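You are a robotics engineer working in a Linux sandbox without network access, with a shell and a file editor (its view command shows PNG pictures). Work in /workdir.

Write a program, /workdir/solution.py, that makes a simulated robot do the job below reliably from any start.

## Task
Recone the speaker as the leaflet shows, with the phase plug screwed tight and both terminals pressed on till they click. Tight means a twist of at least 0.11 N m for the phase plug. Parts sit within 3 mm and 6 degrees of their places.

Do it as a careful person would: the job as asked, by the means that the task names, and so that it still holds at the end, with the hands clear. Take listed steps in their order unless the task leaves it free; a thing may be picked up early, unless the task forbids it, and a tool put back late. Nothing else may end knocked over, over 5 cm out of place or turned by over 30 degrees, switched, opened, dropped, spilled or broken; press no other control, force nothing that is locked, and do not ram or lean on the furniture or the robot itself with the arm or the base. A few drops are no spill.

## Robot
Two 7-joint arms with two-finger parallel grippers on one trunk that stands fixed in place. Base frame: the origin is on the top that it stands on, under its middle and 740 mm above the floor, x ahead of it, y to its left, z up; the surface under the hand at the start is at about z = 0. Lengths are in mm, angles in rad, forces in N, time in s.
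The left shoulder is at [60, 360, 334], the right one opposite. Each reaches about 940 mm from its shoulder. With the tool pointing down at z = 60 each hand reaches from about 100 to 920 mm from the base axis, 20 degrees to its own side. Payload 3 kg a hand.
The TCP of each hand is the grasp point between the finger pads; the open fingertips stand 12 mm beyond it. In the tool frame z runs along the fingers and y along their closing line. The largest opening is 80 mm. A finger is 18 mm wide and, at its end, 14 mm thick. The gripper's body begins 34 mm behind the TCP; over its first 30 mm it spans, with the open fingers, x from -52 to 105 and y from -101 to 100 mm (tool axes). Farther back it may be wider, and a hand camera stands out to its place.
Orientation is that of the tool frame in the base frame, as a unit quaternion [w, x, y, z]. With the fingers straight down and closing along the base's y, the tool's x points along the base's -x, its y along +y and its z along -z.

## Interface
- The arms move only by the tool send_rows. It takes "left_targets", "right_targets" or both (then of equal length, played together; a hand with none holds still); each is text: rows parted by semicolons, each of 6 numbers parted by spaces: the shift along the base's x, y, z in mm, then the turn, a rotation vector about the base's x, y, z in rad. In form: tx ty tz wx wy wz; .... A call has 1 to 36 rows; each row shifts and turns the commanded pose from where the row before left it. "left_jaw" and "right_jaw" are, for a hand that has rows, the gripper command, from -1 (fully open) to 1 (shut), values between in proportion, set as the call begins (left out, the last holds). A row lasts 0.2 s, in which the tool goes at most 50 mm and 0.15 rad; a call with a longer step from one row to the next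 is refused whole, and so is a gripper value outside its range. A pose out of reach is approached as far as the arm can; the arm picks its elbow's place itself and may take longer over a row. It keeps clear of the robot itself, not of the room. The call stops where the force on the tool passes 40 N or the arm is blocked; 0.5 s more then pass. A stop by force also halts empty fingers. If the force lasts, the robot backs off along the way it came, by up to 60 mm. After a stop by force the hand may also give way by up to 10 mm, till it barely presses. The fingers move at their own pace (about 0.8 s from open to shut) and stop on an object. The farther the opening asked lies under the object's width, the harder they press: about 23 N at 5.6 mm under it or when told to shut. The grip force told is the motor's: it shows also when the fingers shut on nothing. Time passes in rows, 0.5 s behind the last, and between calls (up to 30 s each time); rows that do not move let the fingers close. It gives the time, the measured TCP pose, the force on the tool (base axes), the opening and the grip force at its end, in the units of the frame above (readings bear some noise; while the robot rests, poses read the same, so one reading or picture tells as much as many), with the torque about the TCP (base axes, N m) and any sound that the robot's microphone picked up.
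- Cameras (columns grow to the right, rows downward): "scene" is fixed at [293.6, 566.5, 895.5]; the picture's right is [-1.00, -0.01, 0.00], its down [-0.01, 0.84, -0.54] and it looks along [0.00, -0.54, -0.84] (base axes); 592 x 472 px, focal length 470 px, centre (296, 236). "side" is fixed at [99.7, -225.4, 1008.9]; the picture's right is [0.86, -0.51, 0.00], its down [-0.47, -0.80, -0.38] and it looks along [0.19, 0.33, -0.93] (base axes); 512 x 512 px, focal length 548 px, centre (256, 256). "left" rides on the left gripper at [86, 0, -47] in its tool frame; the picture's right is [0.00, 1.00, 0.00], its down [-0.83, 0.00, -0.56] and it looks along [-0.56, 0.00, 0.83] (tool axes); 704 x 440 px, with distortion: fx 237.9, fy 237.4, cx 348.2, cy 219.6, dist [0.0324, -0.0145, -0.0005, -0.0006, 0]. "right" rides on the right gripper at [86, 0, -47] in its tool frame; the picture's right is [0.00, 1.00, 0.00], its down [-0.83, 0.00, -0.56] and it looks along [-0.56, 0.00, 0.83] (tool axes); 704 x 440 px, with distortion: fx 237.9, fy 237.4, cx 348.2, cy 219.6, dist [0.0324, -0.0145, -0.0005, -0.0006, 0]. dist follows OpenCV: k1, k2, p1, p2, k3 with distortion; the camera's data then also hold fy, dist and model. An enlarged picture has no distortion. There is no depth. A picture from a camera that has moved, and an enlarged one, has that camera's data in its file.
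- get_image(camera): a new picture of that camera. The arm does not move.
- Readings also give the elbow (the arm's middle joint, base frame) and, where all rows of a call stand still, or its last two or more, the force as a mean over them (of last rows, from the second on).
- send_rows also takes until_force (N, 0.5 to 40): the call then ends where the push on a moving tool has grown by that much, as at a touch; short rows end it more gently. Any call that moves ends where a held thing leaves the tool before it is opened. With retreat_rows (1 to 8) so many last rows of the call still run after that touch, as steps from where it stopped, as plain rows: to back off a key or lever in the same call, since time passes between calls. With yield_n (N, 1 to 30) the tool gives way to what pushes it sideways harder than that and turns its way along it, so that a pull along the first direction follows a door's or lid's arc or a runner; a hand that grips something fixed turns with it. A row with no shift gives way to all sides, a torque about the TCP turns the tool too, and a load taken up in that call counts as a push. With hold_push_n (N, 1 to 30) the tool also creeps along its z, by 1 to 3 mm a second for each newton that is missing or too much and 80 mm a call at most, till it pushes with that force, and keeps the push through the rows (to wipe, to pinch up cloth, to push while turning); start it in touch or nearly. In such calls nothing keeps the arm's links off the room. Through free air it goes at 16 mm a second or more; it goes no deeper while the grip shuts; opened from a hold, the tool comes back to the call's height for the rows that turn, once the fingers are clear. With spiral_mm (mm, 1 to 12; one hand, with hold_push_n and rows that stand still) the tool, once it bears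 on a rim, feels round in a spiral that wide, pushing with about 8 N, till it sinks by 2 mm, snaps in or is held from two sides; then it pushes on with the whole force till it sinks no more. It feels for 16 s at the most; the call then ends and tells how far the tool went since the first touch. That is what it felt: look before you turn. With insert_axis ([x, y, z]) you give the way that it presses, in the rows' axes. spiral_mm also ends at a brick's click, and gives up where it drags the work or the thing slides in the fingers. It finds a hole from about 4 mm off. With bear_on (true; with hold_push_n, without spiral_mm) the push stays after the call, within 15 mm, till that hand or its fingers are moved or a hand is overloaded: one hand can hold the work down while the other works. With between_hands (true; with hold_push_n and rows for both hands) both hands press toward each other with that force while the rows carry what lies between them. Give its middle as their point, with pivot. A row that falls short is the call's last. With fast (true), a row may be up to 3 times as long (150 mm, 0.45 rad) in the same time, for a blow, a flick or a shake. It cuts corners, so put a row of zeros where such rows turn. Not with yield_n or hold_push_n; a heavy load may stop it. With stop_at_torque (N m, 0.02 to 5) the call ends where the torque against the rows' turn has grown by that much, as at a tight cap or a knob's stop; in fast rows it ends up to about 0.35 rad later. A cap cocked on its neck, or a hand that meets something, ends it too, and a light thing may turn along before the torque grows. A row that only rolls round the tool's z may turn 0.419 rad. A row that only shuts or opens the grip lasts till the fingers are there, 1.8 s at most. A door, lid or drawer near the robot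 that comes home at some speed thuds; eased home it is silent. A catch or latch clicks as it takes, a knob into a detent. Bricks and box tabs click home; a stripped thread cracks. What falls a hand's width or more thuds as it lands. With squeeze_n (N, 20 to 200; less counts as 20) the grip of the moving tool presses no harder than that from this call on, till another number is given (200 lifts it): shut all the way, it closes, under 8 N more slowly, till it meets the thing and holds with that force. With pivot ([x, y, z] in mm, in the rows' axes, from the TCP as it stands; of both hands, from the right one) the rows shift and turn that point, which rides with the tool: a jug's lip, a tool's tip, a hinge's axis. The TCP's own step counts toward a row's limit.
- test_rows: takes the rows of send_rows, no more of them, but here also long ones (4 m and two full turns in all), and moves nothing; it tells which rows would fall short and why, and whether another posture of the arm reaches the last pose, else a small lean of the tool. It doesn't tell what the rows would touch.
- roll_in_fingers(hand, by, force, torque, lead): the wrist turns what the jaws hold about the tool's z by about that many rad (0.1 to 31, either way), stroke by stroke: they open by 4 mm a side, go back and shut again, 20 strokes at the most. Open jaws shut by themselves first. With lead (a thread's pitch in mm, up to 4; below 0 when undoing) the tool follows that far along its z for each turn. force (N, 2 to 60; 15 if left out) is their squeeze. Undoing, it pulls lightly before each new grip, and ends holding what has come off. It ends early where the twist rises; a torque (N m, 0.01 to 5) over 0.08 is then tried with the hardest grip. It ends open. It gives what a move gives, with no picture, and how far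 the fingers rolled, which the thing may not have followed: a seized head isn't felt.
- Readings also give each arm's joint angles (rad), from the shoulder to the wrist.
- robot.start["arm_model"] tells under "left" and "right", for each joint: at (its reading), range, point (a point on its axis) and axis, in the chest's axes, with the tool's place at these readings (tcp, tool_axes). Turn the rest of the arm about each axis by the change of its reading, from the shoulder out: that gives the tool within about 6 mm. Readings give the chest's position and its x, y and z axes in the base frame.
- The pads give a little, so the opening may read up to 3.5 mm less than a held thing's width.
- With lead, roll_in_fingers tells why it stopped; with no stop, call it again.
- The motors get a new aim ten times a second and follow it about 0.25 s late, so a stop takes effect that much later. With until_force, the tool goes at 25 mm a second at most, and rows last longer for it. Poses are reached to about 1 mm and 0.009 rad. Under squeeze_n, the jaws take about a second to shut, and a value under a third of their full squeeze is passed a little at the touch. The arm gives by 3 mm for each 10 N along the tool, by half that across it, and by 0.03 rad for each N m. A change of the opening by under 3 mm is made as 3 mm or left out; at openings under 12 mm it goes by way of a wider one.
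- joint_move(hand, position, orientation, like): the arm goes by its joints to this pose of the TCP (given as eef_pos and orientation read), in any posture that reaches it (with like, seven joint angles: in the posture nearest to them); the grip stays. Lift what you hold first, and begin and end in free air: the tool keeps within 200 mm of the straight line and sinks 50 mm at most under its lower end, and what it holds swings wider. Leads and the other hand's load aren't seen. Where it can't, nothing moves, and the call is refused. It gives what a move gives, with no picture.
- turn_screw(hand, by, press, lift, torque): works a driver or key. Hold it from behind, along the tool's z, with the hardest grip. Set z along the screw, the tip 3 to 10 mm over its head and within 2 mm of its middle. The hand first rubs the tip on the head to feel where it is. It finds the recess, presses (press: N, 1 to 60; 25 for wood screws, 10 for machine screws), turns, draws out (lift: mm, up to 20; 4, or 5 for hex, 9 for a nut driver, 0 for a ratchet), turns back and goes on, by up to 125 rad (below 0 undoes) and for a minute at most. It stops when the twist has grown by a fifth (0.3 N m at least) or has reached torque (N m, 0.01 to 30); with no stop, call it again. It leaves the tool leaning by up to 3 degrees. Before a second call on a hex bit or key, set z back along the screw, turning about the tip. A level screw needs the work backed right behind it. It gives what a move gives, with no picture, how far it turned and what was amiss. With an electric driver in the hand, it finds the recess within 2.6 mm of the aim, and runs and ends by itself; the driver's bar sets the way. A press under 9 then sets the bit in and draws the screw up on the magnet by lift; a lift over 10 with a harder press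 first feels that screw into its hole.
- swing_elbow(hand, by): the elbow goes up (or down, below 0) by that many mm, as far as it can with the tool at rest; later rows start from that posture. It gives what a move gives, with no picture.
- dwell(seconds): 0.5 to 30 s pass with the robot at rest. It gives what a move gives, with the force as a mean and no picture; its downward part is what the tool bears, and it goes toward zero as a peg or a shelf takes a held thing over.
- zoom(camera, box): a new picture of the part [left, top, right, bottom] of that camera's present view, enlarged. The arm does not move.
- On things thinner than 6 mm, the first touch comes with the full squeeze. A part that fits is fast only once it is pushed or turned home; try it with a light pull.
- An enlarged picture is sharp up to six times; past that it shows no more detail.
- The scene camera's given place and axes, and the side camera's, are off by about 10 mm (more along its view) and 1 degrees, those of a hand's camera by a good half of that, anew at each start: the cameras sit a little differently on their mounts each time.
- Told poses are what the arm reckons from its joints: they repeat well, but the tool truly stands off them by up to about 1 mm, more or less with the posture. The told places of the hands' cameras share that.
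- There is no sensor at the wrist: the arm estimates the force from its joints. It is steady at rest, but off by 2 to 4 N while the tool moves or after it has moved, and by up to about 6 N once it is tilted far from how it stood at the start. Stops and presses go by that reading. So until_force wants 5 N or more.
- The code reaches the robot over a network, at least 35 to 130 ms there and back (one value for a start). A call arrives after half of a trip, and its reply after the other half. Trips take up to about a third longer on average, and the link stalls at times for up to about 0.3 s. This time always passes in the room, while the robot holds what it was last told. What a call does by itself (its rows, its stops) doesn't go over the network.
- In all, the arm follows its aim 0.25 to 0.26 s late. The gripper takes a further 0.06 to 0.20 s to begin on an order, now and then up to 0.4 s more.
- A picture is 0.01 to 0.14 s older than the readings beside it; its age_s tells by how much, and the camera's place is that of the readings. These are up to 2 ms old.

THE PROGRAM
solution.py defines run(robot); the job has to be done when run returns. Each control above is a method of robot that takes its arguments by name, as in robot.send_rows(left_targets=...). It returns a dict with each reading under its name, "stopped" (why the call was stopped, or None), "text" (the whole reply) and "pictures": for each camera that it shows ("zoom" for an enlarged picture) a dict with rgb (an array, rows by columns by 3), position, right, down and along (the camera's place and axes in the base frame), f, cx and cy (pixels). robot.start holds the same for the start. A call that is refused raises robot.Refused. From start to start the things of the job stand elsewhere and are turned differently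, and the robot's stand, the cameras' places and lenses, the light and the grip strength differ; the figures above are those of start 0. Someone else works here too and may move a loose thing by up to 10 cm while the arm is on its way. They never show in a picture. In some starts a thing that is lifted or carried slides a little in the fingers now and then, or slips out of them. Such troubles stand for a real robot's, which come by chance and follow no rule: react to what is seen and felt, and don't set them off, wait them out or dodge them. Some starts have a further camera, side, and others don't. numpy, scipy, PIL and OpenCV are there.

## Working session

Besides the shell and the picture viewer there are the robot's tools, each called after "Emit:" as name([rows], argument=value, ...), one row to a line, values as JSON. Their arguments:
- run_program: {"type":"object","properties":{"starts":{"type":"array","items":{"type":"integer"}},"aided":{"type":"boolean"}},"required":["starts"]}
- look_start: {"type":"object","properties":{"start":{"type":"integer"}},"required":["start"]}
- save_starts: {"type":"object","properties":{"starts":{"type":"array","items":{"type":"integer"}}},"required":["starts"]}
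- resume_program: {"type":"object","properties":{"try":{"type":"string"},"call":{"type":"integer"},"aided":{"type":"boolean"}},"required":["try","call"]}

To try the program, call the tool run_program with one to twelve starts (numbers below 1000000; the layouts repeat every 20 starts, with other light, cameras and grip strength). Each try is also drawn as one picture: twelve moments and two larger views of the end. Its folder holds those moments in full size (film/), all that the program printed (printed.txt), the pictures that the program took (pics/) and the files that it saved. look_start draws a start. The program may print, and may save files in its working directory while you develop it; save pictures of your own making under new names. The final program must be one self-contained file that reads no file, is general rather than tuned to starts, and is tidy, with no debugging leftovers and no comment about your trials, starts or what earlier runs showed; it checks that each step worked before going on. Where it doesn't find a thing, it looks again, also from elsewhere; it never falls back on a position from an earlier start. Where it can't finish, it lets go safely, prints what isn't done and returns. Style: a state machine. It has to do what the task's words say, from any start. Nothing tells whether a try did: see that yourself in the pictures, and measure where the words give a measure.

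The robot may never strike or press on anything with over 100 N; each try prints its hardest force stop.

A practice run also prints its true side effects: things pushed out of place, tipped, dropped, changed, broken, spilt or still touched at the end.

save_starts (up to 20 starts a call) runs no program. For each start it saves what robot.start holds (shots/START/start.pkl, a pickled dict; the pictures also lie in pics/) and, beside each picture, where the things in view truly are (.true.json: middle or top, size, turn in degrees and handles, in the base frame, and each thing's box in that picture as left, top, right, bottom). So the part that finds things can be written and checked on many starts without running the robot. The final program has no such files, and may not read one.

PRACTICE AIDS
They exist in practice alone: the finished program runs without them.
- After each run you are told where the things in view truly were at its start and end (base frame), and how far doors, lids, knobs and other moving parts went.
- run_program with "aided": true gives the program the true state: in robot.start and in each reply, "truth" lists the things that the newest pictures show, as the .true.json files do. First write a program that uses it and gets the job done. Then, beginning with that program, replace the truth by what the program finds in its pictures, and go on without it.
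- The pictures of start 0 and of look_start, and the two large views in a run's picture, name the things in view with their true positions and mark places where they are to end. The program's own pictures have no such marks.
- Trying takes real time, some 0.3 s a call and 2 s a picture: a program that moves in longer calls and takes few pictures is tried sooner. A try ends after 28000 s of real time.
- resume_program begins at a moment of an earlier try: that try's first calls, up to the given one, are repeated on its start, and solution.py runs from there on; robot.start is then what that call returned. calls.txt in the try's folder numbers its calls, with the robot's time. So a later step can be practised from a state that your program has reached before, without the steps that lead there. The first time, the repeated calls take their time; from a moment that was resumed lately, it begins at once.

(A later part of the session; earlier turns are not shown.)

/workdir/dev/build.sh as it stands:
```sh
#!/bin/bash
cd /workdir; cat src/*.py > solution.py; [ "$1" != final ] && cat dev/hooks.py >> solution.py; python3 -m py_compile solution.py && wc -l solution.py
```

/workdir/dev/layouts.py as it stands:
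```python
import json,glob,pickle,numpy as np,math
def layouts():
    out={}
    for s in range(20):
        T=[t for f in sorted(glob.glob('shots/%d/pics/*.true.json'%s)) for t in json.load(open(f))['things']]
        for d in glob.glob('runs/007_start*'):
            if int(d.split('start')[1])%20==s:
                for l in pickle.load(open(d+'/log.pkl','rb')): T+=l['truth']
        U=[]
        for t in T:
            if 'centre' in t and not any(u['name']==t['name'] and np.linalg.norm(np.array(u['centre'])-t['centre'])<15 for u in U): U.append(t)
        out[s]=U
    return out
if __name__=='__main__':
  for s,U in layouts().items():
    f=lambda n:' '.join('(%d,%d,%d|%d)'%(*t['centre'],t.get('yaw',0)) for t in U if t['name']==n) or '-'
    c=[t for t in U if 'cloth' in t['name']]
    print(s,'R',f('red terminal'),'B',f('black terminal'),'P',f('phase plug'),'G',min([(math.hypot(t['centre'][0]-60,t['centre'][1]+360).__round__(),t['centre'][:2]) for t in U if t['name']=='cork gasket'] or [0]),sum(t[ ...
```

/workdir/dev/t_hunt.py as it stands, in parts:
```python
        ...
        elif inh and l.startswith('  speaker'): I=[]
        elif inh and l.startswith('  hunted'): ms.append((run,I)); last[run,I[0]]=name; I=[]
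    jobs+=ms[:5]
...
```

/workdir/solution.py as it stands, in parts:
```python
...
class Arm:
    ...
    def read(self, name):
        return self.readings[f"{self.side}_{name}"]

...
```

```bash
cd /workdir; cat src/g_job.py
```

```text
# ---------------------------------------------------------------------------------------------
# The job, as a state machine. Each state does one thing, checks it, and returns the next state.
# ---------------------------------------------------------------------------------------------

PARKS = {"right": shift(535, -355, 345) @ pointing(), "left": shift(540, 435, 345) @ pointing()}
OVERVIEWS = {"right": [(330, -110), (300, 40), (400, -200)], "left": [(340, 200), (300, 20), (420, 300)]}
CALIBRATION_VIEWS = [(0, 75, 0), (0, 62, 120), (0, 62, -120), (50, 56, 0), (-50, 56, 0), (100, 80, 0), (-100, 80, 0),
                     (150, 62, 0), (-150, 62, 0)]
LOOKOUTS = [(330, -200), (170, -120), (330, 280), (190, 120), (500, -260), (300, -380), (500, 380), (470, 60)]
HOVER = 45
MOST_ROUNDS, MOST_FAULTS = 14, 4
AIM_OFFSETS = [(0, 0), (0, 0), (1.2, 0), (-1.2, 0), (0, 1.2), (0, -1.2)]
PLUG_TWIST, PLUG_LEAD = 0.2, 1.25
MOST_PRESS = 30


class Job:
    def __init__(self, robot):
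        self.readings = dict(robot.start)
        self.arms = [Arm(robot, side, self.readings, park) for side, park in PARKS.items()]
        self.world = World()
        self.seats, self.grasps, self.tries = [], defaultdict(list), Counter()
        self.searches = itertools.cycle([self.search, self.hunt])
        self.rounds = self.reviews = self.faults = 0
        self.part = self.take = self.origin = self.first_hold = self.seat = self.spin = None
        self.catches, self.fastened = 0, False

    @property
    def arm(self):
        return self.take.arm

    @property
    def seat_pose(self):
        """The tool's pose when the held part is in its seat."""
        return self.world.place(self.seat) @ turn(z=self.spin) @ self.take.hold

    @property
    def way_left(self):
        """How far the held part has yet to go down before it rests on its seat."""
        return self.arm.pose[2, 3] - self.seat_pose[2, 3] - self.seat.rest

    @property
    def missing(self):
        """The models of which the present step needs more than have been found."""
        needed = Counter(seat.model for seat in self.seats)
        return [model for model in needed if len(self.world.loose(model)) < needed[model]]

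    # Actions that several states share

    def planner(self, *without):
        return Planner(self.arms, self.world, *without)

    def travel(self, arm, goal, beyond=None, loaded=False):
        """Take the arm to the goal, with the other one parked, if it can also go to `beyond` and back up from there."""
        for other in self.arms:
            if other is not arm and goal is not arm.park:
                self.park(other)
        load = apply(invert(self.take.hold), self.part.model.sparse) if loaded else np.empty((0, 3))
        onward = [] if beyond is None else [beyond, goal, raised(goal, max(0, TRAVEL_HEIGHTS[2] - goal[2, 3]))]
        for legs in self.planner(*[self.part] * loaded).routes(arm, goal, load):
            if arm.can_follow([*legs, onward]):
                return all(arm.move(*leg) for leg in legs if length(difference(arm.aim, leg[-1])) > 1e-3)
        return False

    def park(self, arm):
        if not arm.parked:
            if not self.travel(arm, arm.park):
                arm.rise(max(0, TRAVEL_HEIGHTS[-1] - arm.pose[2, 3]))
            arm.unwind()

    def go_to_see(self, thing, arms=None, distance=190):
        """Bring a camera to where it sees the thing well, and return its arm."""
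        for arm, pose in itertools.islice(self.planner().views(thing, arms or self.arms, distance), 12):
            arm.grip(80)
            if self.travel(arm, pose):
                return arm
        return None

    def sight_speaker(self, arms=None):
        """Look at the whole speaker and correct its pose; return the picture if it is seen."""
        for distance in (200, 290):
            basket = self.world.speaker[0]
            arm = self.go_to_see(basket, arms, distance)
            if arm:
                picture = arm.look(basket.middle, 1.2 * distance)
                if self.world.follow_speaker(picture) or self.world.follow_speaker(arm.look()):
                    return picture
        return None

    def calibrate(self, arm):
        """Learn how the arm's camera truly sits, from views of the basket, and tell whether they all agree."""
        basket, pictures = self.world.speaker[0], []
        basket.pose = raised(basket.pose, -basket.pose[2, 3])
        for heading, elevation, aside in CALIBRATION_VIEWS:
            pose = self.planner().view(arm, basket.middle + (0, aside, 0), heading * DEG, elevation * DEG, 230)
            if pose is not None and len(pictures) < 6 and self.travel(arm, pose):
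                pictures.append(arm.look(basket.middle, 250))
                fit(pictures, [basket], [], 12, [10, 10, 0, 0, 0, 0.1], mount_slack=[8] * 3 + [0.015] * 3)
        if len(pictures) >= 3:
            fit(pictures, [basket], [], 3, [3, 3, 0, 0, 0, 0.02], mount_slack=[3] * 3 + [0.01] * 3)
            arm.camera.calibrated = all(fit([picture], [basket], [], 0, [0] * 6) > 0.3 for picture in pictures)
        return arm.camera.calibrated

    def sees_part(self):
        """Look at the loose part from where the hand is, and correct its pose."""
        part = self.part
        found = refined(self.arm.look(part.middle, 2 * part.model.reach + 30), part, self.world.others(part), 4)
        if found.quality > SEEN_WELL:
            part.become(found)
        return found.quality > SEEN_WELL

    def grips_part(self):
        """Bring the held part's pose up to date, and tell whether it is still between the fingers."""
        self.part.pose = self.arm.pose @ invert(self.take.hold)
        return abs(self.arm.read("opening") - self.take.width) < 3.5

    def measure_hold(self, picture=None):
        """Find how the part lies in the fingers, and tell whether it is still there."""
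        part, arm = self.part, self.arm
        if not self.grips_part():
            return False
        picture = picture or arm.look(part.middle, 2 * part.model.reach + 30)
        part.become(fitted_in_hand(picture, part, self.world.others(part), arm.pose, self.first_hold))
        self.take.hold = invert(part.pose) @ arm.pose
        return True

    def was_tried(self, take):
        """Whether much the same take has been tried before, with the part where it is now."""
        grasp = self.part.pose @ take.hold
        return any(length(difference(pose, grasp) * (1, 1, 1, 30, 30, 30)) < 12 for pose in self.grasps[take.arm, take.model])

    def let_go(self):
        self.arm.grip(self.take.opening if self.first_hold is None else self.take.release)
        self.arm.rise(HOVER, pace=10, until_force=10)

    # States

    def survey(self):
        """Find the basket, calibrate both cameras on it, and find everything else."""
        world, pictures = self.world, []
        for arm in self.arms:
            arm.move(shift(min(arm.pose[0, 3], arm.park[0, 3]), arm.pose[1, 3], arm.park[2, 3]) @ pointing())
            arm.unwind()
        for arm in self.arms:
            for spot in OVERVIEWS[arm.side]:
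                if not arm.camera.calibrated and self.travel(arm, shift(*spot, 270) @ pointing(0, 30 * DEG)):
                    arm.camera.mount = np.eye(4)
                    pictures.append(arm.look())
                    world.complete(pictures[-1], [BASKET, LEAFLET])
                    if world.speaker and not self.calibrate(arm):
                        world.forget(world.speaker[0])
            if not arm.camera.calibrated:
                return self.give_up
        world.things = [*FIXTURES, *world.speaker]
        for picture in pictures:
            world.update(picture, [LEAFLET])
            world.update(picture, TRAYS)
        world.add_cloth(pictures[-1])
        for picture in pictures:
            world.update(picture, PARTS)
        return self.choose

    def choose(self):
        """Choose a part for the first step that is not done."""
        empty = ([seat for seat in step if seat not in self.world.seated] for step in STEPS)
        self.seats, self.take, self.first_hold = next(filter(None, empty), []), None, None
        if not self.seats:
            return self.review
        self.rounds += 1
        if self.rounds > MOST_ROUNDS:
            return self.give_up
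        if self.missing:
            return next(self.searches)
        parts = [part for seat in self.seats for part in self.world.loose(seat.model)]
        self.part = min(parts, key=lambda part: self.tries[part] - 3 * self.world.lies_on_speaker(part))
        self.tries[self.part] += 1
        return self.inspect

    def search(self):
        """Look for a missing part, first where the last one was and then all over the bench."""
        spots = LOOKOUTS if self.part is None else [self.part.middle[:2], *LOOKOUTS]
        for spot in spots:
            arm = self.go_to_see(Thing(PEG, shift(*spot)), distance=(290, 215)[self.rounds % 2])
            if arm:
                picture = arm.look()
                self.world.complete(picture, [LEAFLET, *TRAYS])
                self.world.update(picture, PARTS)
                if not self.missing:
                    break
        return self.choose

    def hunt(self):
        """Look from three sides for a missing part that has fallen onto the speaker or onto something else."""
        self.sight_speaker()
        for target in [self.world.speaker[0], *(Thing(PEG, shift(*part.middle[:2])) for part in [self.part] if part)]:
            pictures = []
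            for arm, pose in self.planner().views(target, self.arms, 270):
                eye = (pose @ arm.eye)[:3, 3]
                if len(pictures) < 3 and all(length(eye - p.eye) > 150 for p in pictures) and self.travel(arm, pose):
                    pictures.append(arm.look(target.middle, 340))
            for model in self.missing:
                self.world.hunt(pictures, model, target.middle)
            if not self.missing:
                break
        return self.choose

    def inspect(self):
        """See the part and its neighbours from near by."""
        part, arm = self.part, self.go_to_see(self.part)
        if arm:
            picture = arm.look()
            self.world.follow_trays(picture)
            self.world.update(picture, PARTS)
            if self.world.pin_down(arm.look(part.middle, 2 * part.model.reach + 40), part):
                return self.approach
        self.world.forget(part)
        return self.choose

    def approach(self):
        """Bring an open hand over the part. The cone and the plug hide their seats, so their hand looks there first."""
        part, sighted = self.part, None
        takes = itertools.filterfalse(self.was_tried, self.planner(part).takes(part, self.seats))
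        for take in itertools.islice(takes, 30):
            if part.model in (CONE, PLUG) and take.purpose == SEAT and take.arm is not sighted:
                sighted = take.arm
                self.sight_speaker([take.arm])
            take.arm.grip(take.opening)
            grasp = part.pose @ take.hold
            if self.travel(take.arm, raised(grasp, HOVER), grasp):
                self.take = take
                return self.pick
        self.grasps.clear()
        return self.choose

    def pick(self):
        """Go down over the part, shut the fingers on it and lift it."""
        arm, take, part = self.arm, self.take, self.part
        before, insists = part.middle, self.tries[part] > 1 or take.purpose != SEAT
        self.grasps[arm, part.model].append(part.pose @ take.hold)
        if not self.sees_part() or length(part.middle - before) > 6:
            return self.choose
        looks_level = (part.pose @ take.hold)[2, 0] < -0.2
        near = arm.steer(raised(part.pose @ take.hold, 5), pace=6) and (looks_level or self.sees_part() or insists)
        if near and arm.steer(part.pose @ take.hold):
            self.origin = part.pose
            arm.grip(0)
            if take.purpose == SHIFT and arm.read("opening") > 8:
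                take.width = arm.read("opening")
            self.first_hold = take.hold = take.straighten @ centred(invert(part.pose) @ arm.pose, take.hold)
            if self.grips_part() and arm.rise(8, pace=2, until_force=10) and arm.rise(HOVER, pace=15):
                if part.model is CONE and not self.world.all(PEG):
                    self.world.things.append(Thing(PEG, self.world.first_seen[CONE]))
                if self.measure_hold():
                    return self.carry if take.purpose == SEAT else self.set_down
        return self.release

    def set_down(self):
        """Set the held part down on a free place, or back where it was."""
        arm, take, part = self.arm, self.take, self.part
        free = itertools.islice(self.planner(part).set_downs(take, self.origin[:3, 3]), 12)
        for pose in itertools.chain(free, [self.origin @ take.hold]):
            arrived = self.travel(arm, raised(pose, 30), pose, loaded=True)
            if not self.measure_hold():
                break
            if arrived:
                self.tries[part] = 0
                break
        if self.grips_part():
            arm.rise(self.world.floor(part.middle) - part.points[:, 2].min() - 2, pace=3, until_force=5)
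            self.grips_part()
        return self.release

    def release(self):
        """Open the hand and take it up from a part that is not seated. If the part has got away, it is missing."""
        if self.first_hold is not None and not self.grips_part():
            self.world.forget(self.part)
        self.let_go()
        return self.choose

    def carry(self):
        """Bring the held part over a seat."""
        self.catches, self.fastened = 0, False
        for self.seat, self.spin in itertools.islice(self.planner(self.part).seatings(self.take, self.seats), 12):
            if self.travel(self.arm, raised(self.seat_pose, self.seat.entry + 16), self.seat_pose, loaded=True):
                return self.align
            if not self.grips_part():
                return self.release
        return self.set_down

    def align(self):
        """Line the held part up with its seat on the way down, by pictures that show both."""
        arm, part, seat = self.arm, self.part, self.seat
        for height in (9, 4, 1):
            if height > 1:
                self.grips_part()
                picture = arm.look(part.pose[:3, 3], 2 * part.model.reach + 70)
                if not self.measure_hold(picture):
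                    return self.check
                before = self.seat_pose
                if part.model is not CONE and not self.world.follow_seat(picture, seat):
                    return self.set_down
                if length((self.seat_pose - before)[:3, 3]) > 8:
                    return self.carry
            arm.steer(raised(self.seat_pose, seat.entry + height) @ shift(*AIM_OFFSETS[self.catches]))
        return self.insert

    def insert(self):
        """Lower the part, going along with what guides it sideways. If it stops too soon, it has caught on something."""
        arm = self.arm
        arm.clicked = False
        for push in (6, 6, 8, 10):
            before = arm.pose
            arm.rise(-self.way_left - 1.5, pace=2, until_force=push)
            if not self.grips_part():
                return self.check
            if self.way_left < 1.5:
                return {PLUG: self.screw, BLACK: self.press, RED: self.press}.get(self.seat.model, self.check)
            arm.move(shift(*(arm.pose - before)[:2, 3]) @ arm.aim)
        self.catches += 1
        arm.rise(self.seat.entry + 16 - self.seat.rest - self.way_left, pace=5)
        return self.align if self.catches < len(AIM_OFFSETS) else self.set_down

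    def screw(self):
        """Turn the plug down its thread till the twist is reached, with the tool on the plug's axis."""
        arm, top = self.arm, self.world.place(self.seat) @ shift(z=self.seat.rest + PLUG.grip.height)
        upright = shift(*top[:3, 3]) @ pointing(heading_of(arm.pose[:3, 1]) - 90 * DEG)
        if lean(arm.pose, upright) > 2 * DEG or length((arm.pose - upright)[:2, 3]) > 1.5:
            arm.grip(self.take.release)
            arm.steer(upright)
        for _ in range(3):
            reply = arm.call("roll_in_fingers", hand=arm.side, by=31, force=20, torque=PLUG_TWIST, lead=PLUG_LEAD)
            arm.aim = arm.pose
            self.fastened = "rose to the torque asked for" in reply["text"]
            if self.fastened or "hold nothing" in reply["text"]:
                break
        return self.check

    def press(self):
        """Press the terminal on, a little at a time, till it clicks."""
        arm = self.arm
        for _ in range(14):
            if not arm.clicked and arm.read("force")[2] < MOST_PRESS:
                arm.rise(-1)
        self.fastened = arm.clicked
        arm.rise((arm.pose - arm.aim)[2, 3], pace=2)
        return self.check

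    def check(self):
        """Let go of the part, and see whether it sits in its place."""
        part, seat, world = self.part, self.seat, self.world
        part.pose = world.place(seat) @ turn(z=self.spin)
        self.let_go()
        picture = self.arm.look(part.middle, 2 * part.model.reach + 70)
        world.follow_seat(picture, seat)
        if self.fastened:
            part.pose = world.place(seat)
        if self.fastened or world.sits(picture, part, seat) and not seat.rest:
            world.seated[seat], self.rounds = part, 0
        return self.choose

    def review(self):
        """See that the gaskets, which nothing holds down, are still in their places."""
        self.reviews += 1
        picture = self.sight_speaker()
        for seat, part in list(self.world.seated.items()):
            if picture and seat.model is GASKET and not self.world.sits(picture, part, seat):
                del self.world.seated[seat]
        if len(self.world.seated) == sum(map(len, STEPS)):
            return self.finish
        return self.choose if self.reviews < 3 else self.give_up

    def recover(self):
        """After a refused call or another fault, put down what is held, and go on unless faults keep coming."""
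        if self.faults <= MOST_FAULTS and self.first_hold is not None and self.grips_part():
            return self.set_down
        if self.faults < MOST_FAULTS:
            return self.choose if all(arm.camera.calibrated for arm in self.arms) else self.survey
        return self.give_up if self.faults <= MOST_FAULTS + 1 else None

    def give_up(self):
        undone = [seat.model.name for step in STEPS for seat in step if seat not in self.world.seated]
        print("Not done:", ", ".join(undone))
        return self.finish

    def finish(self):
        for arm in self.arms:
            self.park(arm)


def run(robot):
    job = Job(robot)
    state = job.survey
    while state:
        try:
            state = state()
        except Exception as fault:
            print(f"Fault in {state.__name__}: {fault!r}")
            job.faults += 1
            state = job.recover
```

```bash
cd /workdir; sed -i "s/elif inh and l.startswith('  hunted'):/elif inh and I and l.startswith('  hunted'):/" dev/t_hunt.py; time timeout 570 python3 dev/t_hunt.py 029
```

```text
300 54 [349.  67.] 4s none; true [([432.0, -2.0, 59.0], 90)]
300 57 [423.   7.] 5s none; true [([432.0, -2.0, 59.0], 90)]
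300 70 [348.  66.] 4s none; true [([432.0, -2.0, 59.0], 90)]
300 73 [423.   7.] 5s none; true [([432.0, -2.0, 59.0], 90)]
301 60 [359.  63.] 7s gasket[405.4   8.8  92.5] z[-96 -28   8] q0.81 err[ 1. -0. -1.] tilt85 NO TAKE
301 63 [425.  12.] 8s gasket[405.4   9.3  92.7] z[96 28 -9] q0.88 err[ 1.  0. -0.] tilt85 NO TAKE
301 137 [360.  64.] 7s gasket[421.    2.   90.8] z[-72 -69  -2] q0.78 err[ 1. -0. -0.] tilt91 NO TAKE
303 36 [352.  68.] 4s spider[369.1  13.   83.4] z[-10  34  93] q0.81 err[ 0. -1.  0.] tilt21 Sr[368.  17.  94.] h56 t13 r-16 w40
303 84 [352.  67.] 7s gasket[358.  30.  74.] z[-33 -62  71] q0.71 err[ 1. -1. -1.] tilt135 Xr[400.  13. 104.] h71 t4 r-9 w44
304 98 [361.  63.] 9s gasket[276.7  70.   88.1] z[-12  -3  99] q0.66 err[1. 3. 0.] tilt7 Sr[275.  70. 101.] h85 t-2 r-7 w10
305 61 [357.  66.] 8s gasket[355.5 112.7  82. ] z[19 40 90] q0.81 err[ 0.  1. -1.] tilt26 NO TAKE
305 95 [358.  66.] 9s gasket[355.  109.2  79.9] z[16 43 89] q0.81 err[-0.  0. -1.] tilt28 Xr[308. 111. 104.] h30 t1 r-18 w10
307 62 [357.  67.] 6s gasket[433.2  26.8  91.5] z[  1   0 100] q0.81 err[-2. -0. -0.] tilt0 Sr[433.  27. 104.] h89 t-0 r0 w10
307 155 [357.  66.] 10s gasket[333.6 134.6  97.1] z[ 34 -94   5] q0.46 err[-22.  -5.  -1.] tilt0 Xr[334. 135. 110.] h20 t1 r-3 w10
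307 168 [356.  67.] 11s gasket[402.5  54.7  86.5] z[-19  12  97] q0.78 err[-2. -0.  0.] tilt13 Xl[400.  57. 101.] h-66 t9 r7 w10
307 181 [357.  66.] 10s gasket[332.5 134.3  97.1] z[ 34 -94   5] q0.49 err[-23.  -5.  -1.] tilt0 Xr[332. 135. 110.] h20 t1 r-3 w10
307 194 [357.  66.] 10s gasket[338.  132.3  99.7] z[ 44 -90   4] q0.43 err[-19.  -8.   2.] tilt0 Xr[339. 134. 112.] h26 t8 r-2 w10
308 87 [359.  73.] 7s gasket[352.5 -17.8  89.3] z[  4  -6 100] q0.76 err[0. 0. 1.] tilt5 Sr[353. -19. 102.] h-3 t2 r3 w10
308 104 [357.  75.] 7s gasket[348.3 -15.3  89.4] z[  4  -7 100] q0.77 err[0. 1. 1.] tilt5 Sr[349. -16. 102.] h-6 t3 r4 w10
308 182 [361.  73.] 9s gasket[351.7 -18.1  89.3] z[  4  -8 100] q0.73 err[0. 1. 1.] tilt5 Sr[352. -19. 102.] h-3 t3 r4 w10
real	1m31.957s
user	2m52.562s
sys	0m1.511s
```

```bash
cd /workdir; cat src/d_world.py
```

```text
# ---------------------------------------------------------------------------------------------
# What is known of the bench
# ---------------------------------------------------------------------------------------------

BENCH = (-20, -520), (680, 660)
PERCHES = [np.eye(4), *(shift(z=0.8) @ turn(x=end * 1.7 * DEG, y=6 * DEG) for end in (1, -1))]


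class World:
    def __init__(self):
        self.things = list(FIXTURES)
        self.seated, self.first_seen = {}, {}

    def all(self, model):
        return [thing for thing in self.things if thing.model is model]

    def loose(self, model):
        return [thing for thing in self.all(model) if thing not in self.seated.values()]

    def others(self, *things):
        return [thing for thing in self.things if thing not in things]

    def forget(self, thing):
        self.things = self.others(thing)

    @property
    def trays(self):
        return [thing for thing in self.things if thing.model in TRAYS]

    @property
    def speaker(self):
        """The basket and the parts that are seated in it."""
        return [*self.all(BASKET), *self.seated.values()]

    def place(self, seat):
        """Where a part is to end. The spider and the cone are centred on the coil as it stands."""
        pose = self.speaker[0].pose @ seat.pose
        if seat.model in (SPIDER, CONE):
            pose[:2, 3] = self.all(COIL)[0].pose[:2, 3]
        return pose

    def lies_on_speaker(self, thing):
        return thing.middle[2] > 40 and length((thing.middle - self.speaker[0].middle)[:2]) < BASKET.radius

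    def floor(self, points):
        """The height of the bench or the tray under each point."""
        height = np.zeros(np.shape(points)[:-1])
        for tray in self.trays:
            within = abs(apply(invert(tray.pose), points)[..., :2]) < tray.model.surface[:, :2].max(0)
            height = np.where(within.all(-1), TRAY_FLOOR, height)
        return height

    def search(self, picture, models, others, area=BENCH):
        """The things of these models, apart from the others, that the picture shows resting in the area."""
        def is_free(thing, taken):
            return thing.model in TRAYS or not any(thing.overlaps(t) for t in taken if t.model not in TRAYS)

        found = []
        for model in models:
            places = grid(*area, model.margin)
            places[..., 2] = self.floor(places) * (model not in TRAYS)
            for poses in propose(picture, model, places):
                guesses = (Thing(model, pose) for pose in itertools.islice(poses, 40))
                for guess in itertools.islice((t for t in guesses if is_free(t, others)), 5 + model.stock):
                    found.append(refined(picture, guess, others, 12 if model is BASKET else 1.5 * model.margin))
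        chosen = []
        for thing in sorted(found, key=lambda t: -t.quality):
            if thing.quality > SEEN_WELL and is_free(thing, others + chosen):
                chosen.append(thing)
        return chosen

    def update(self, picture, models):
        """Follow the loose things that the picture should show, and look for those that are missing."""
        missed = []
        for thing in (thing for model in models for thing in self.loose(model)):
            others = self.others(thing)
            if picture.shows(thing.points, others).mean() > 0.6:
                trial = refined(picture, thing, others, 5)
                if trial.quality > max(SEEN_WELL, 0.7 * thing.quality):
                    thing.become(trial)
                else:
                    missed.append(thing)
        wanted = [m for m in models if len(self.all(m)) < m.stock or any(thing.model is m for thing in missed)]
        for new in self.search(picture, wanted, self.others(*missed)):
            stale = [thing for thing in missed if thing.model is new.model]
            if len(self.all(new.model)) < new.model.stock and not any(map(new.overlaps, stale)):
                self.things.append(new)
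                self.first_seen.setdefault(new.model, new.pose)
            elif stale:
                thing = min(stale, key=lambda t: length(t.middle - new.middle))
                thing.become(new)
                missed.remove(thing)

    def complete(self, picture, models):
        """Look for those of the models that have not been found yet."""
        for model in models:
            if not self.all(model):
                self.update(picture, [model])

    def settled(self, thing):
        """The thing as it would rest on the bench or in a tray, in the way that is nearest to how it is."""
        axis = thing.pose[:3, 2]
        level = axis * ((1, 1, 0) if thing.model.rolls and abs(axis[2]) < 0.7 else (0, 0, 1))
        thing = thing.nudged([0, 0, 0, *rotation_between(axis, level)])
        return Thing(thing.model, raised(thing.pose, self.floor(thing.middle) - thing.points[:, 2].min()))

    def sits(self, picture, part, seat):
        """Find a part's pose near its seat, and tell whether it sits there rather than being perched on something."""
        def fitted(pose, reach, slack, handicap):
            trial = Thing(part.model, pose)
            fit([picture], [trial], self.others(part), reach, slack)
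            return trial.quality - handicap, trial

        place = self.place(seat)
        trials = [fitted(place, 3, [2, 2, 0.3, 0, 0, 0.03], 0), fitted(place, 6, [3, 3, 4, 0.08, 0.08, 0.08], 0.12)]
        trials += [fitted(place @ perch, 3, [2, 2, 1, 0.04, 0.06, 0.03], 0.1) for perch in PERCHES]
        part.become(best_of(trials))
        off_by = length(part.middle - Thing(part.model, place).middle)
        turned_by = length(difference(place, part.pose)[3:]) if part.model.yaws else lean(place, part.pose)
        return part.quality > SEEN_WELL and off_by < 2.5 and turned_by < 3 * DEG

    def is_propped(self, thing):
        """Whether the thing leans or lies on something other than the bench or a tray."""
        rest = self.settled(thing)
        return lean(thing.pose, rest.pose) > 5 * DEG or thing.middle[2] > rest.middle[2] + 6

    def pin_down(self, picture, thing):
        """Find how a thing rests from a close picture, and tell whether it is there. It may lean on something."""
        others = self.others(thing)
        found = self.search(picture, [thing.model], others, (thing.middle - 40, thing.middle + 40))[:1]
        leaning = [refined(picture, guess, others, 6, leaning=True) for guess in (thing, *found)]
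        level = found + [refined(picture, self.settled(guess), others, 3) for guess in (thing, *leaning)]
        trials = [(t.quality, t) for t in level] + [(t.quality - (0.12 if self.is_propped(t) else 0.25), t) for t in leaning]
        trials = [(score, trial) for score, trial in trials if trial.quality > SEEN_WELL]
        if trials:
            thing.become(right_way_round(picture, best_of(trials), others) if thing.model.rolls else best_of(trials))
        return bool(trials)

    def hunt(self, pictures, model, spot):
        """Enter a part that several pictures show near a spot, at any height and leaning any way."""
        def likeliest(guesses, count):
            guesses = sorted(guesses, key=lambda guess: -coverage(pictures, guess))
            return list(itertools.islice((t for t in guesses if not any(map(t.meets, self.all(model)))), count))

        guesses = []
        for picture, height in itertools.product(pictures, range(0, 110, 12)):
            for poses in propose(picture, model, grid(spot - 140, spot + 140, model.margin) + (0, 0, height)):
                for pose, tip in itertools.product(itertools.islice(poses, 3 + 2 * model.stock), (0, 45, -45, 90, -90)):
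                    guesses.append(Thing(model, pose).nudged([0, 0, 0, *pose[:3, 1] * tip * DEG]))
        guesses = likeliest([on_its_colour(pictures, guess) for guess in likeliest(guesses, 40)], 15)
        for guess in guesses:
            fit(pictures, [guess], self.things, 5, [4, 4, 4, 0.15, 0.15, 0.15])
            guess.quality = np.mean([refined(picture, guess, self.things, 2).quality for picture in pictures])
        seen = [guess for guess in likeliest(guesses, 15) if guess.quality > SEEN_WELL]
        self.things += sorted(seen, key=lambda guess: -guess.quality)[:1]

    def follow_speaker(self, picture):
        """Correct the speaker's pose from a picture, looking for it anew if need be, and tell whether it is seen.

        It is fitted as one body first, and then piece by piece, since the parts have some play in the basket.
        """
        speaker, before = self.speaker, self.speaker[0].pose

        def whole(pose, reach, handicap):
            trial = [Thing(thing.model, pose @ invert(before) @ thing.pose) for thing in speaker]
            slack = [reach, reach, 0.3, 0, 0, reach / 200]
            return fit([picture], trial, self.others(*speaker), reach, slack) - handicap, trial

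        def alone(thing, pose):
            trial = Thing(thing.model, pose)
            fit([picture], [trial], self.others(thing), 3, [1.2, 1.2, 0.3, 0, 0, 0.006])
            return trial.quality, trial

        trials = [whole(before, 3, 0), whole(before, 14, 0.05)]
        if all(score < SEEN_WELL for score, _ in trials):
            trials += [whole(basket.pose, 3, 0.05) for basket in self.search(picture, [BASKET], [])]
        if all(score < SEEN_FAINTLY for score, _ in trials):
            return False
        for thing, trial in zip(speaker, best_of(trials)):
            thing.become(trial)
        for thing in speaker:
            is_basket = thing.model is BASKET
            best = best_of([alone(thing, pose) for pose in [thing.pose] + [before] * is_basket])
            if best.quality > (SEEN_WELL / 2 if is_basket else SEEN_WELL):
                thing.become(best)
        return True

    def follow_board(self, picture):
        """Correct the speaker's pose by its terminal board alone, and tell whether that is seen."""
        board = Thing(BOARD, self.speaker[0].pose @ BOARD_AT)
        before = board.pose
        seen = fit([picture], [board], self.others(self.speaker[0]), 3, [3, 3, 0.3, 0, 0, 0.01]) > 1.5 * SEEN_WELL
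        for thing in self.speaker if seen else ():
            thing.pose = board.pose @ invert(before) @ thing.pose
        return seen

    def follow_seat(self, picture, seat):
        """Correct the speaker's pose by what shows a seat best, and tell whether that is seen."""
        if seat.model in (BLACK, RED):
            return self.follow_board(picture) or self.follow_speaker(picture) and self.follow_board(picture)
        return self.follow_speaker(picture)

    def follow_trays(self, picture):
        """Correct the poses of the trays that the picture shows. They are nearly square, so both ways round are tried."""
        self.complete(picture, TRAYS)
        for tray in self.trays:
            trials = (refined(picture, tray.nudged([0, 0, 0, 0, 0, way]), self.others(tray), 6) for way in (0, 90 * DEG))
            best = max(trials, key=lambda trial: trial.quality)
            if best.quality > SEEN_WELL and picture.shows(tray.points, self.others(tray)).mean() > 0.5:
                tray.become(best)

    def add_cloth(self, picture):
        """Enter any large reddish patch outside the trays as a block to keep clear of."""
        places = grid(*BENCH, 4) + (0, 0, 30)
        mask = (sample(picture.redness, picture.project(places)) > 0.25) & (self.floor(places) == 0)
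        points = places[cv2.morphologyEx(mask.astype(np.uint8), cv2.MORPH_OPEN, np.ones((11, 11), np.uint8)) > 0]
        if len(points):
            low, high = points.min(0), points.max(0)
            half = (high - low) / 2 + 10
            block = Box((-half[0], -half[1], 0), (half[0], half[1], 70), drawn=False)
            self.things.append(Thing(Model("cloth", [block]), shift(*(low + high)[:2] / 2)))


class Relief:
    """The height of everything on the bench, as a map; the edge of the map stands for the room's walls."""
    CELL, LOW, HIGH = 1.5, np.array([-250, -515]), np.array([672, 590])

    def __init__(self, world, *without):
        self.heights = world.floor(grid(self.LOW, self.HIGH, self.CELL)).astype(np.float32)
        self.heights[[0, -1]] = self.heights[:, [0, -1]] = np.inf
        self.last = np.array(self.heights.shape[::-1]) - 1
        self.widened = {}
        for thing in world.others(*without):
            points = apply(thing.pose, thing.model.surface)
            np.maximum.at(self.heights, self.cells(points), points[:, 2].astype(np.float32))

    def cells(self, points):
        cells = np.clip(np.rint((points[..., :2] - self.LOW) / self.CELL).astype(int), 0, self.last)
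        return cells[..., 1], cells[..., 0]

    def clears(self, points, margin, gap=None):
        """Whether the points keep the margin from everything beside them, and the gap from what is under them."""
        if margin not in self.widened:
            size = 2 * round(margin / self.CELL) + 1
            self.widened[margin] = cv2.dilate(self.heights, cv2.getStructuringElement(cv2.MORPH_ELLIPSE, (size, size)))
        return bool((points[:, 2] - (margin if gap is None else gap) >= self.widened[margin][self.cells(points)]).all())
```

```bash
cd /workdir; sed -i "s/^DROP = {.*/DROP = {}/" dev/hooks.py; dev/build.sh; python3 -c "import ast;ast.parse(open('solution.py').read())"; time python3 dev/p_off.py "[2,12]" | cut -c1-220 | tail -30
```

```text
1907 solution.py
2 0 5s red Xl(280 -75 h-103 t35) r6 | red Tl(316 -144 h-60 t-24) r6 | bla Tl(205 -135 h-115 t-30) r3
2 1 4s red Tl(279 -77 h-103 t48) r3 | bla Xl(202 -141 h-25 t-0) r6 | bla Tl(314 -154 h-150 t42) r3
12 0 5s pha Xr(245 319 h160 t-0) r6 | pha Tr(293 268 h150 t-24) r6 | red Xl(119 -90 h-8 t0) r6 | red Tl(316 -144 h-60 t-24) r6 | bla Tl(164 -151 h163 t42) r6
12 1 4s pha Xr(245 319 h160 t0) r6 | pha Tr(287 270 h0 t-24) r6 | red Tl(126 -91 h-8 t42) r6 | bla Tl(178 -155 h-17 t42) r3
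real	0m18.259s
user	0m31.185s
sys	0m0.798s
```

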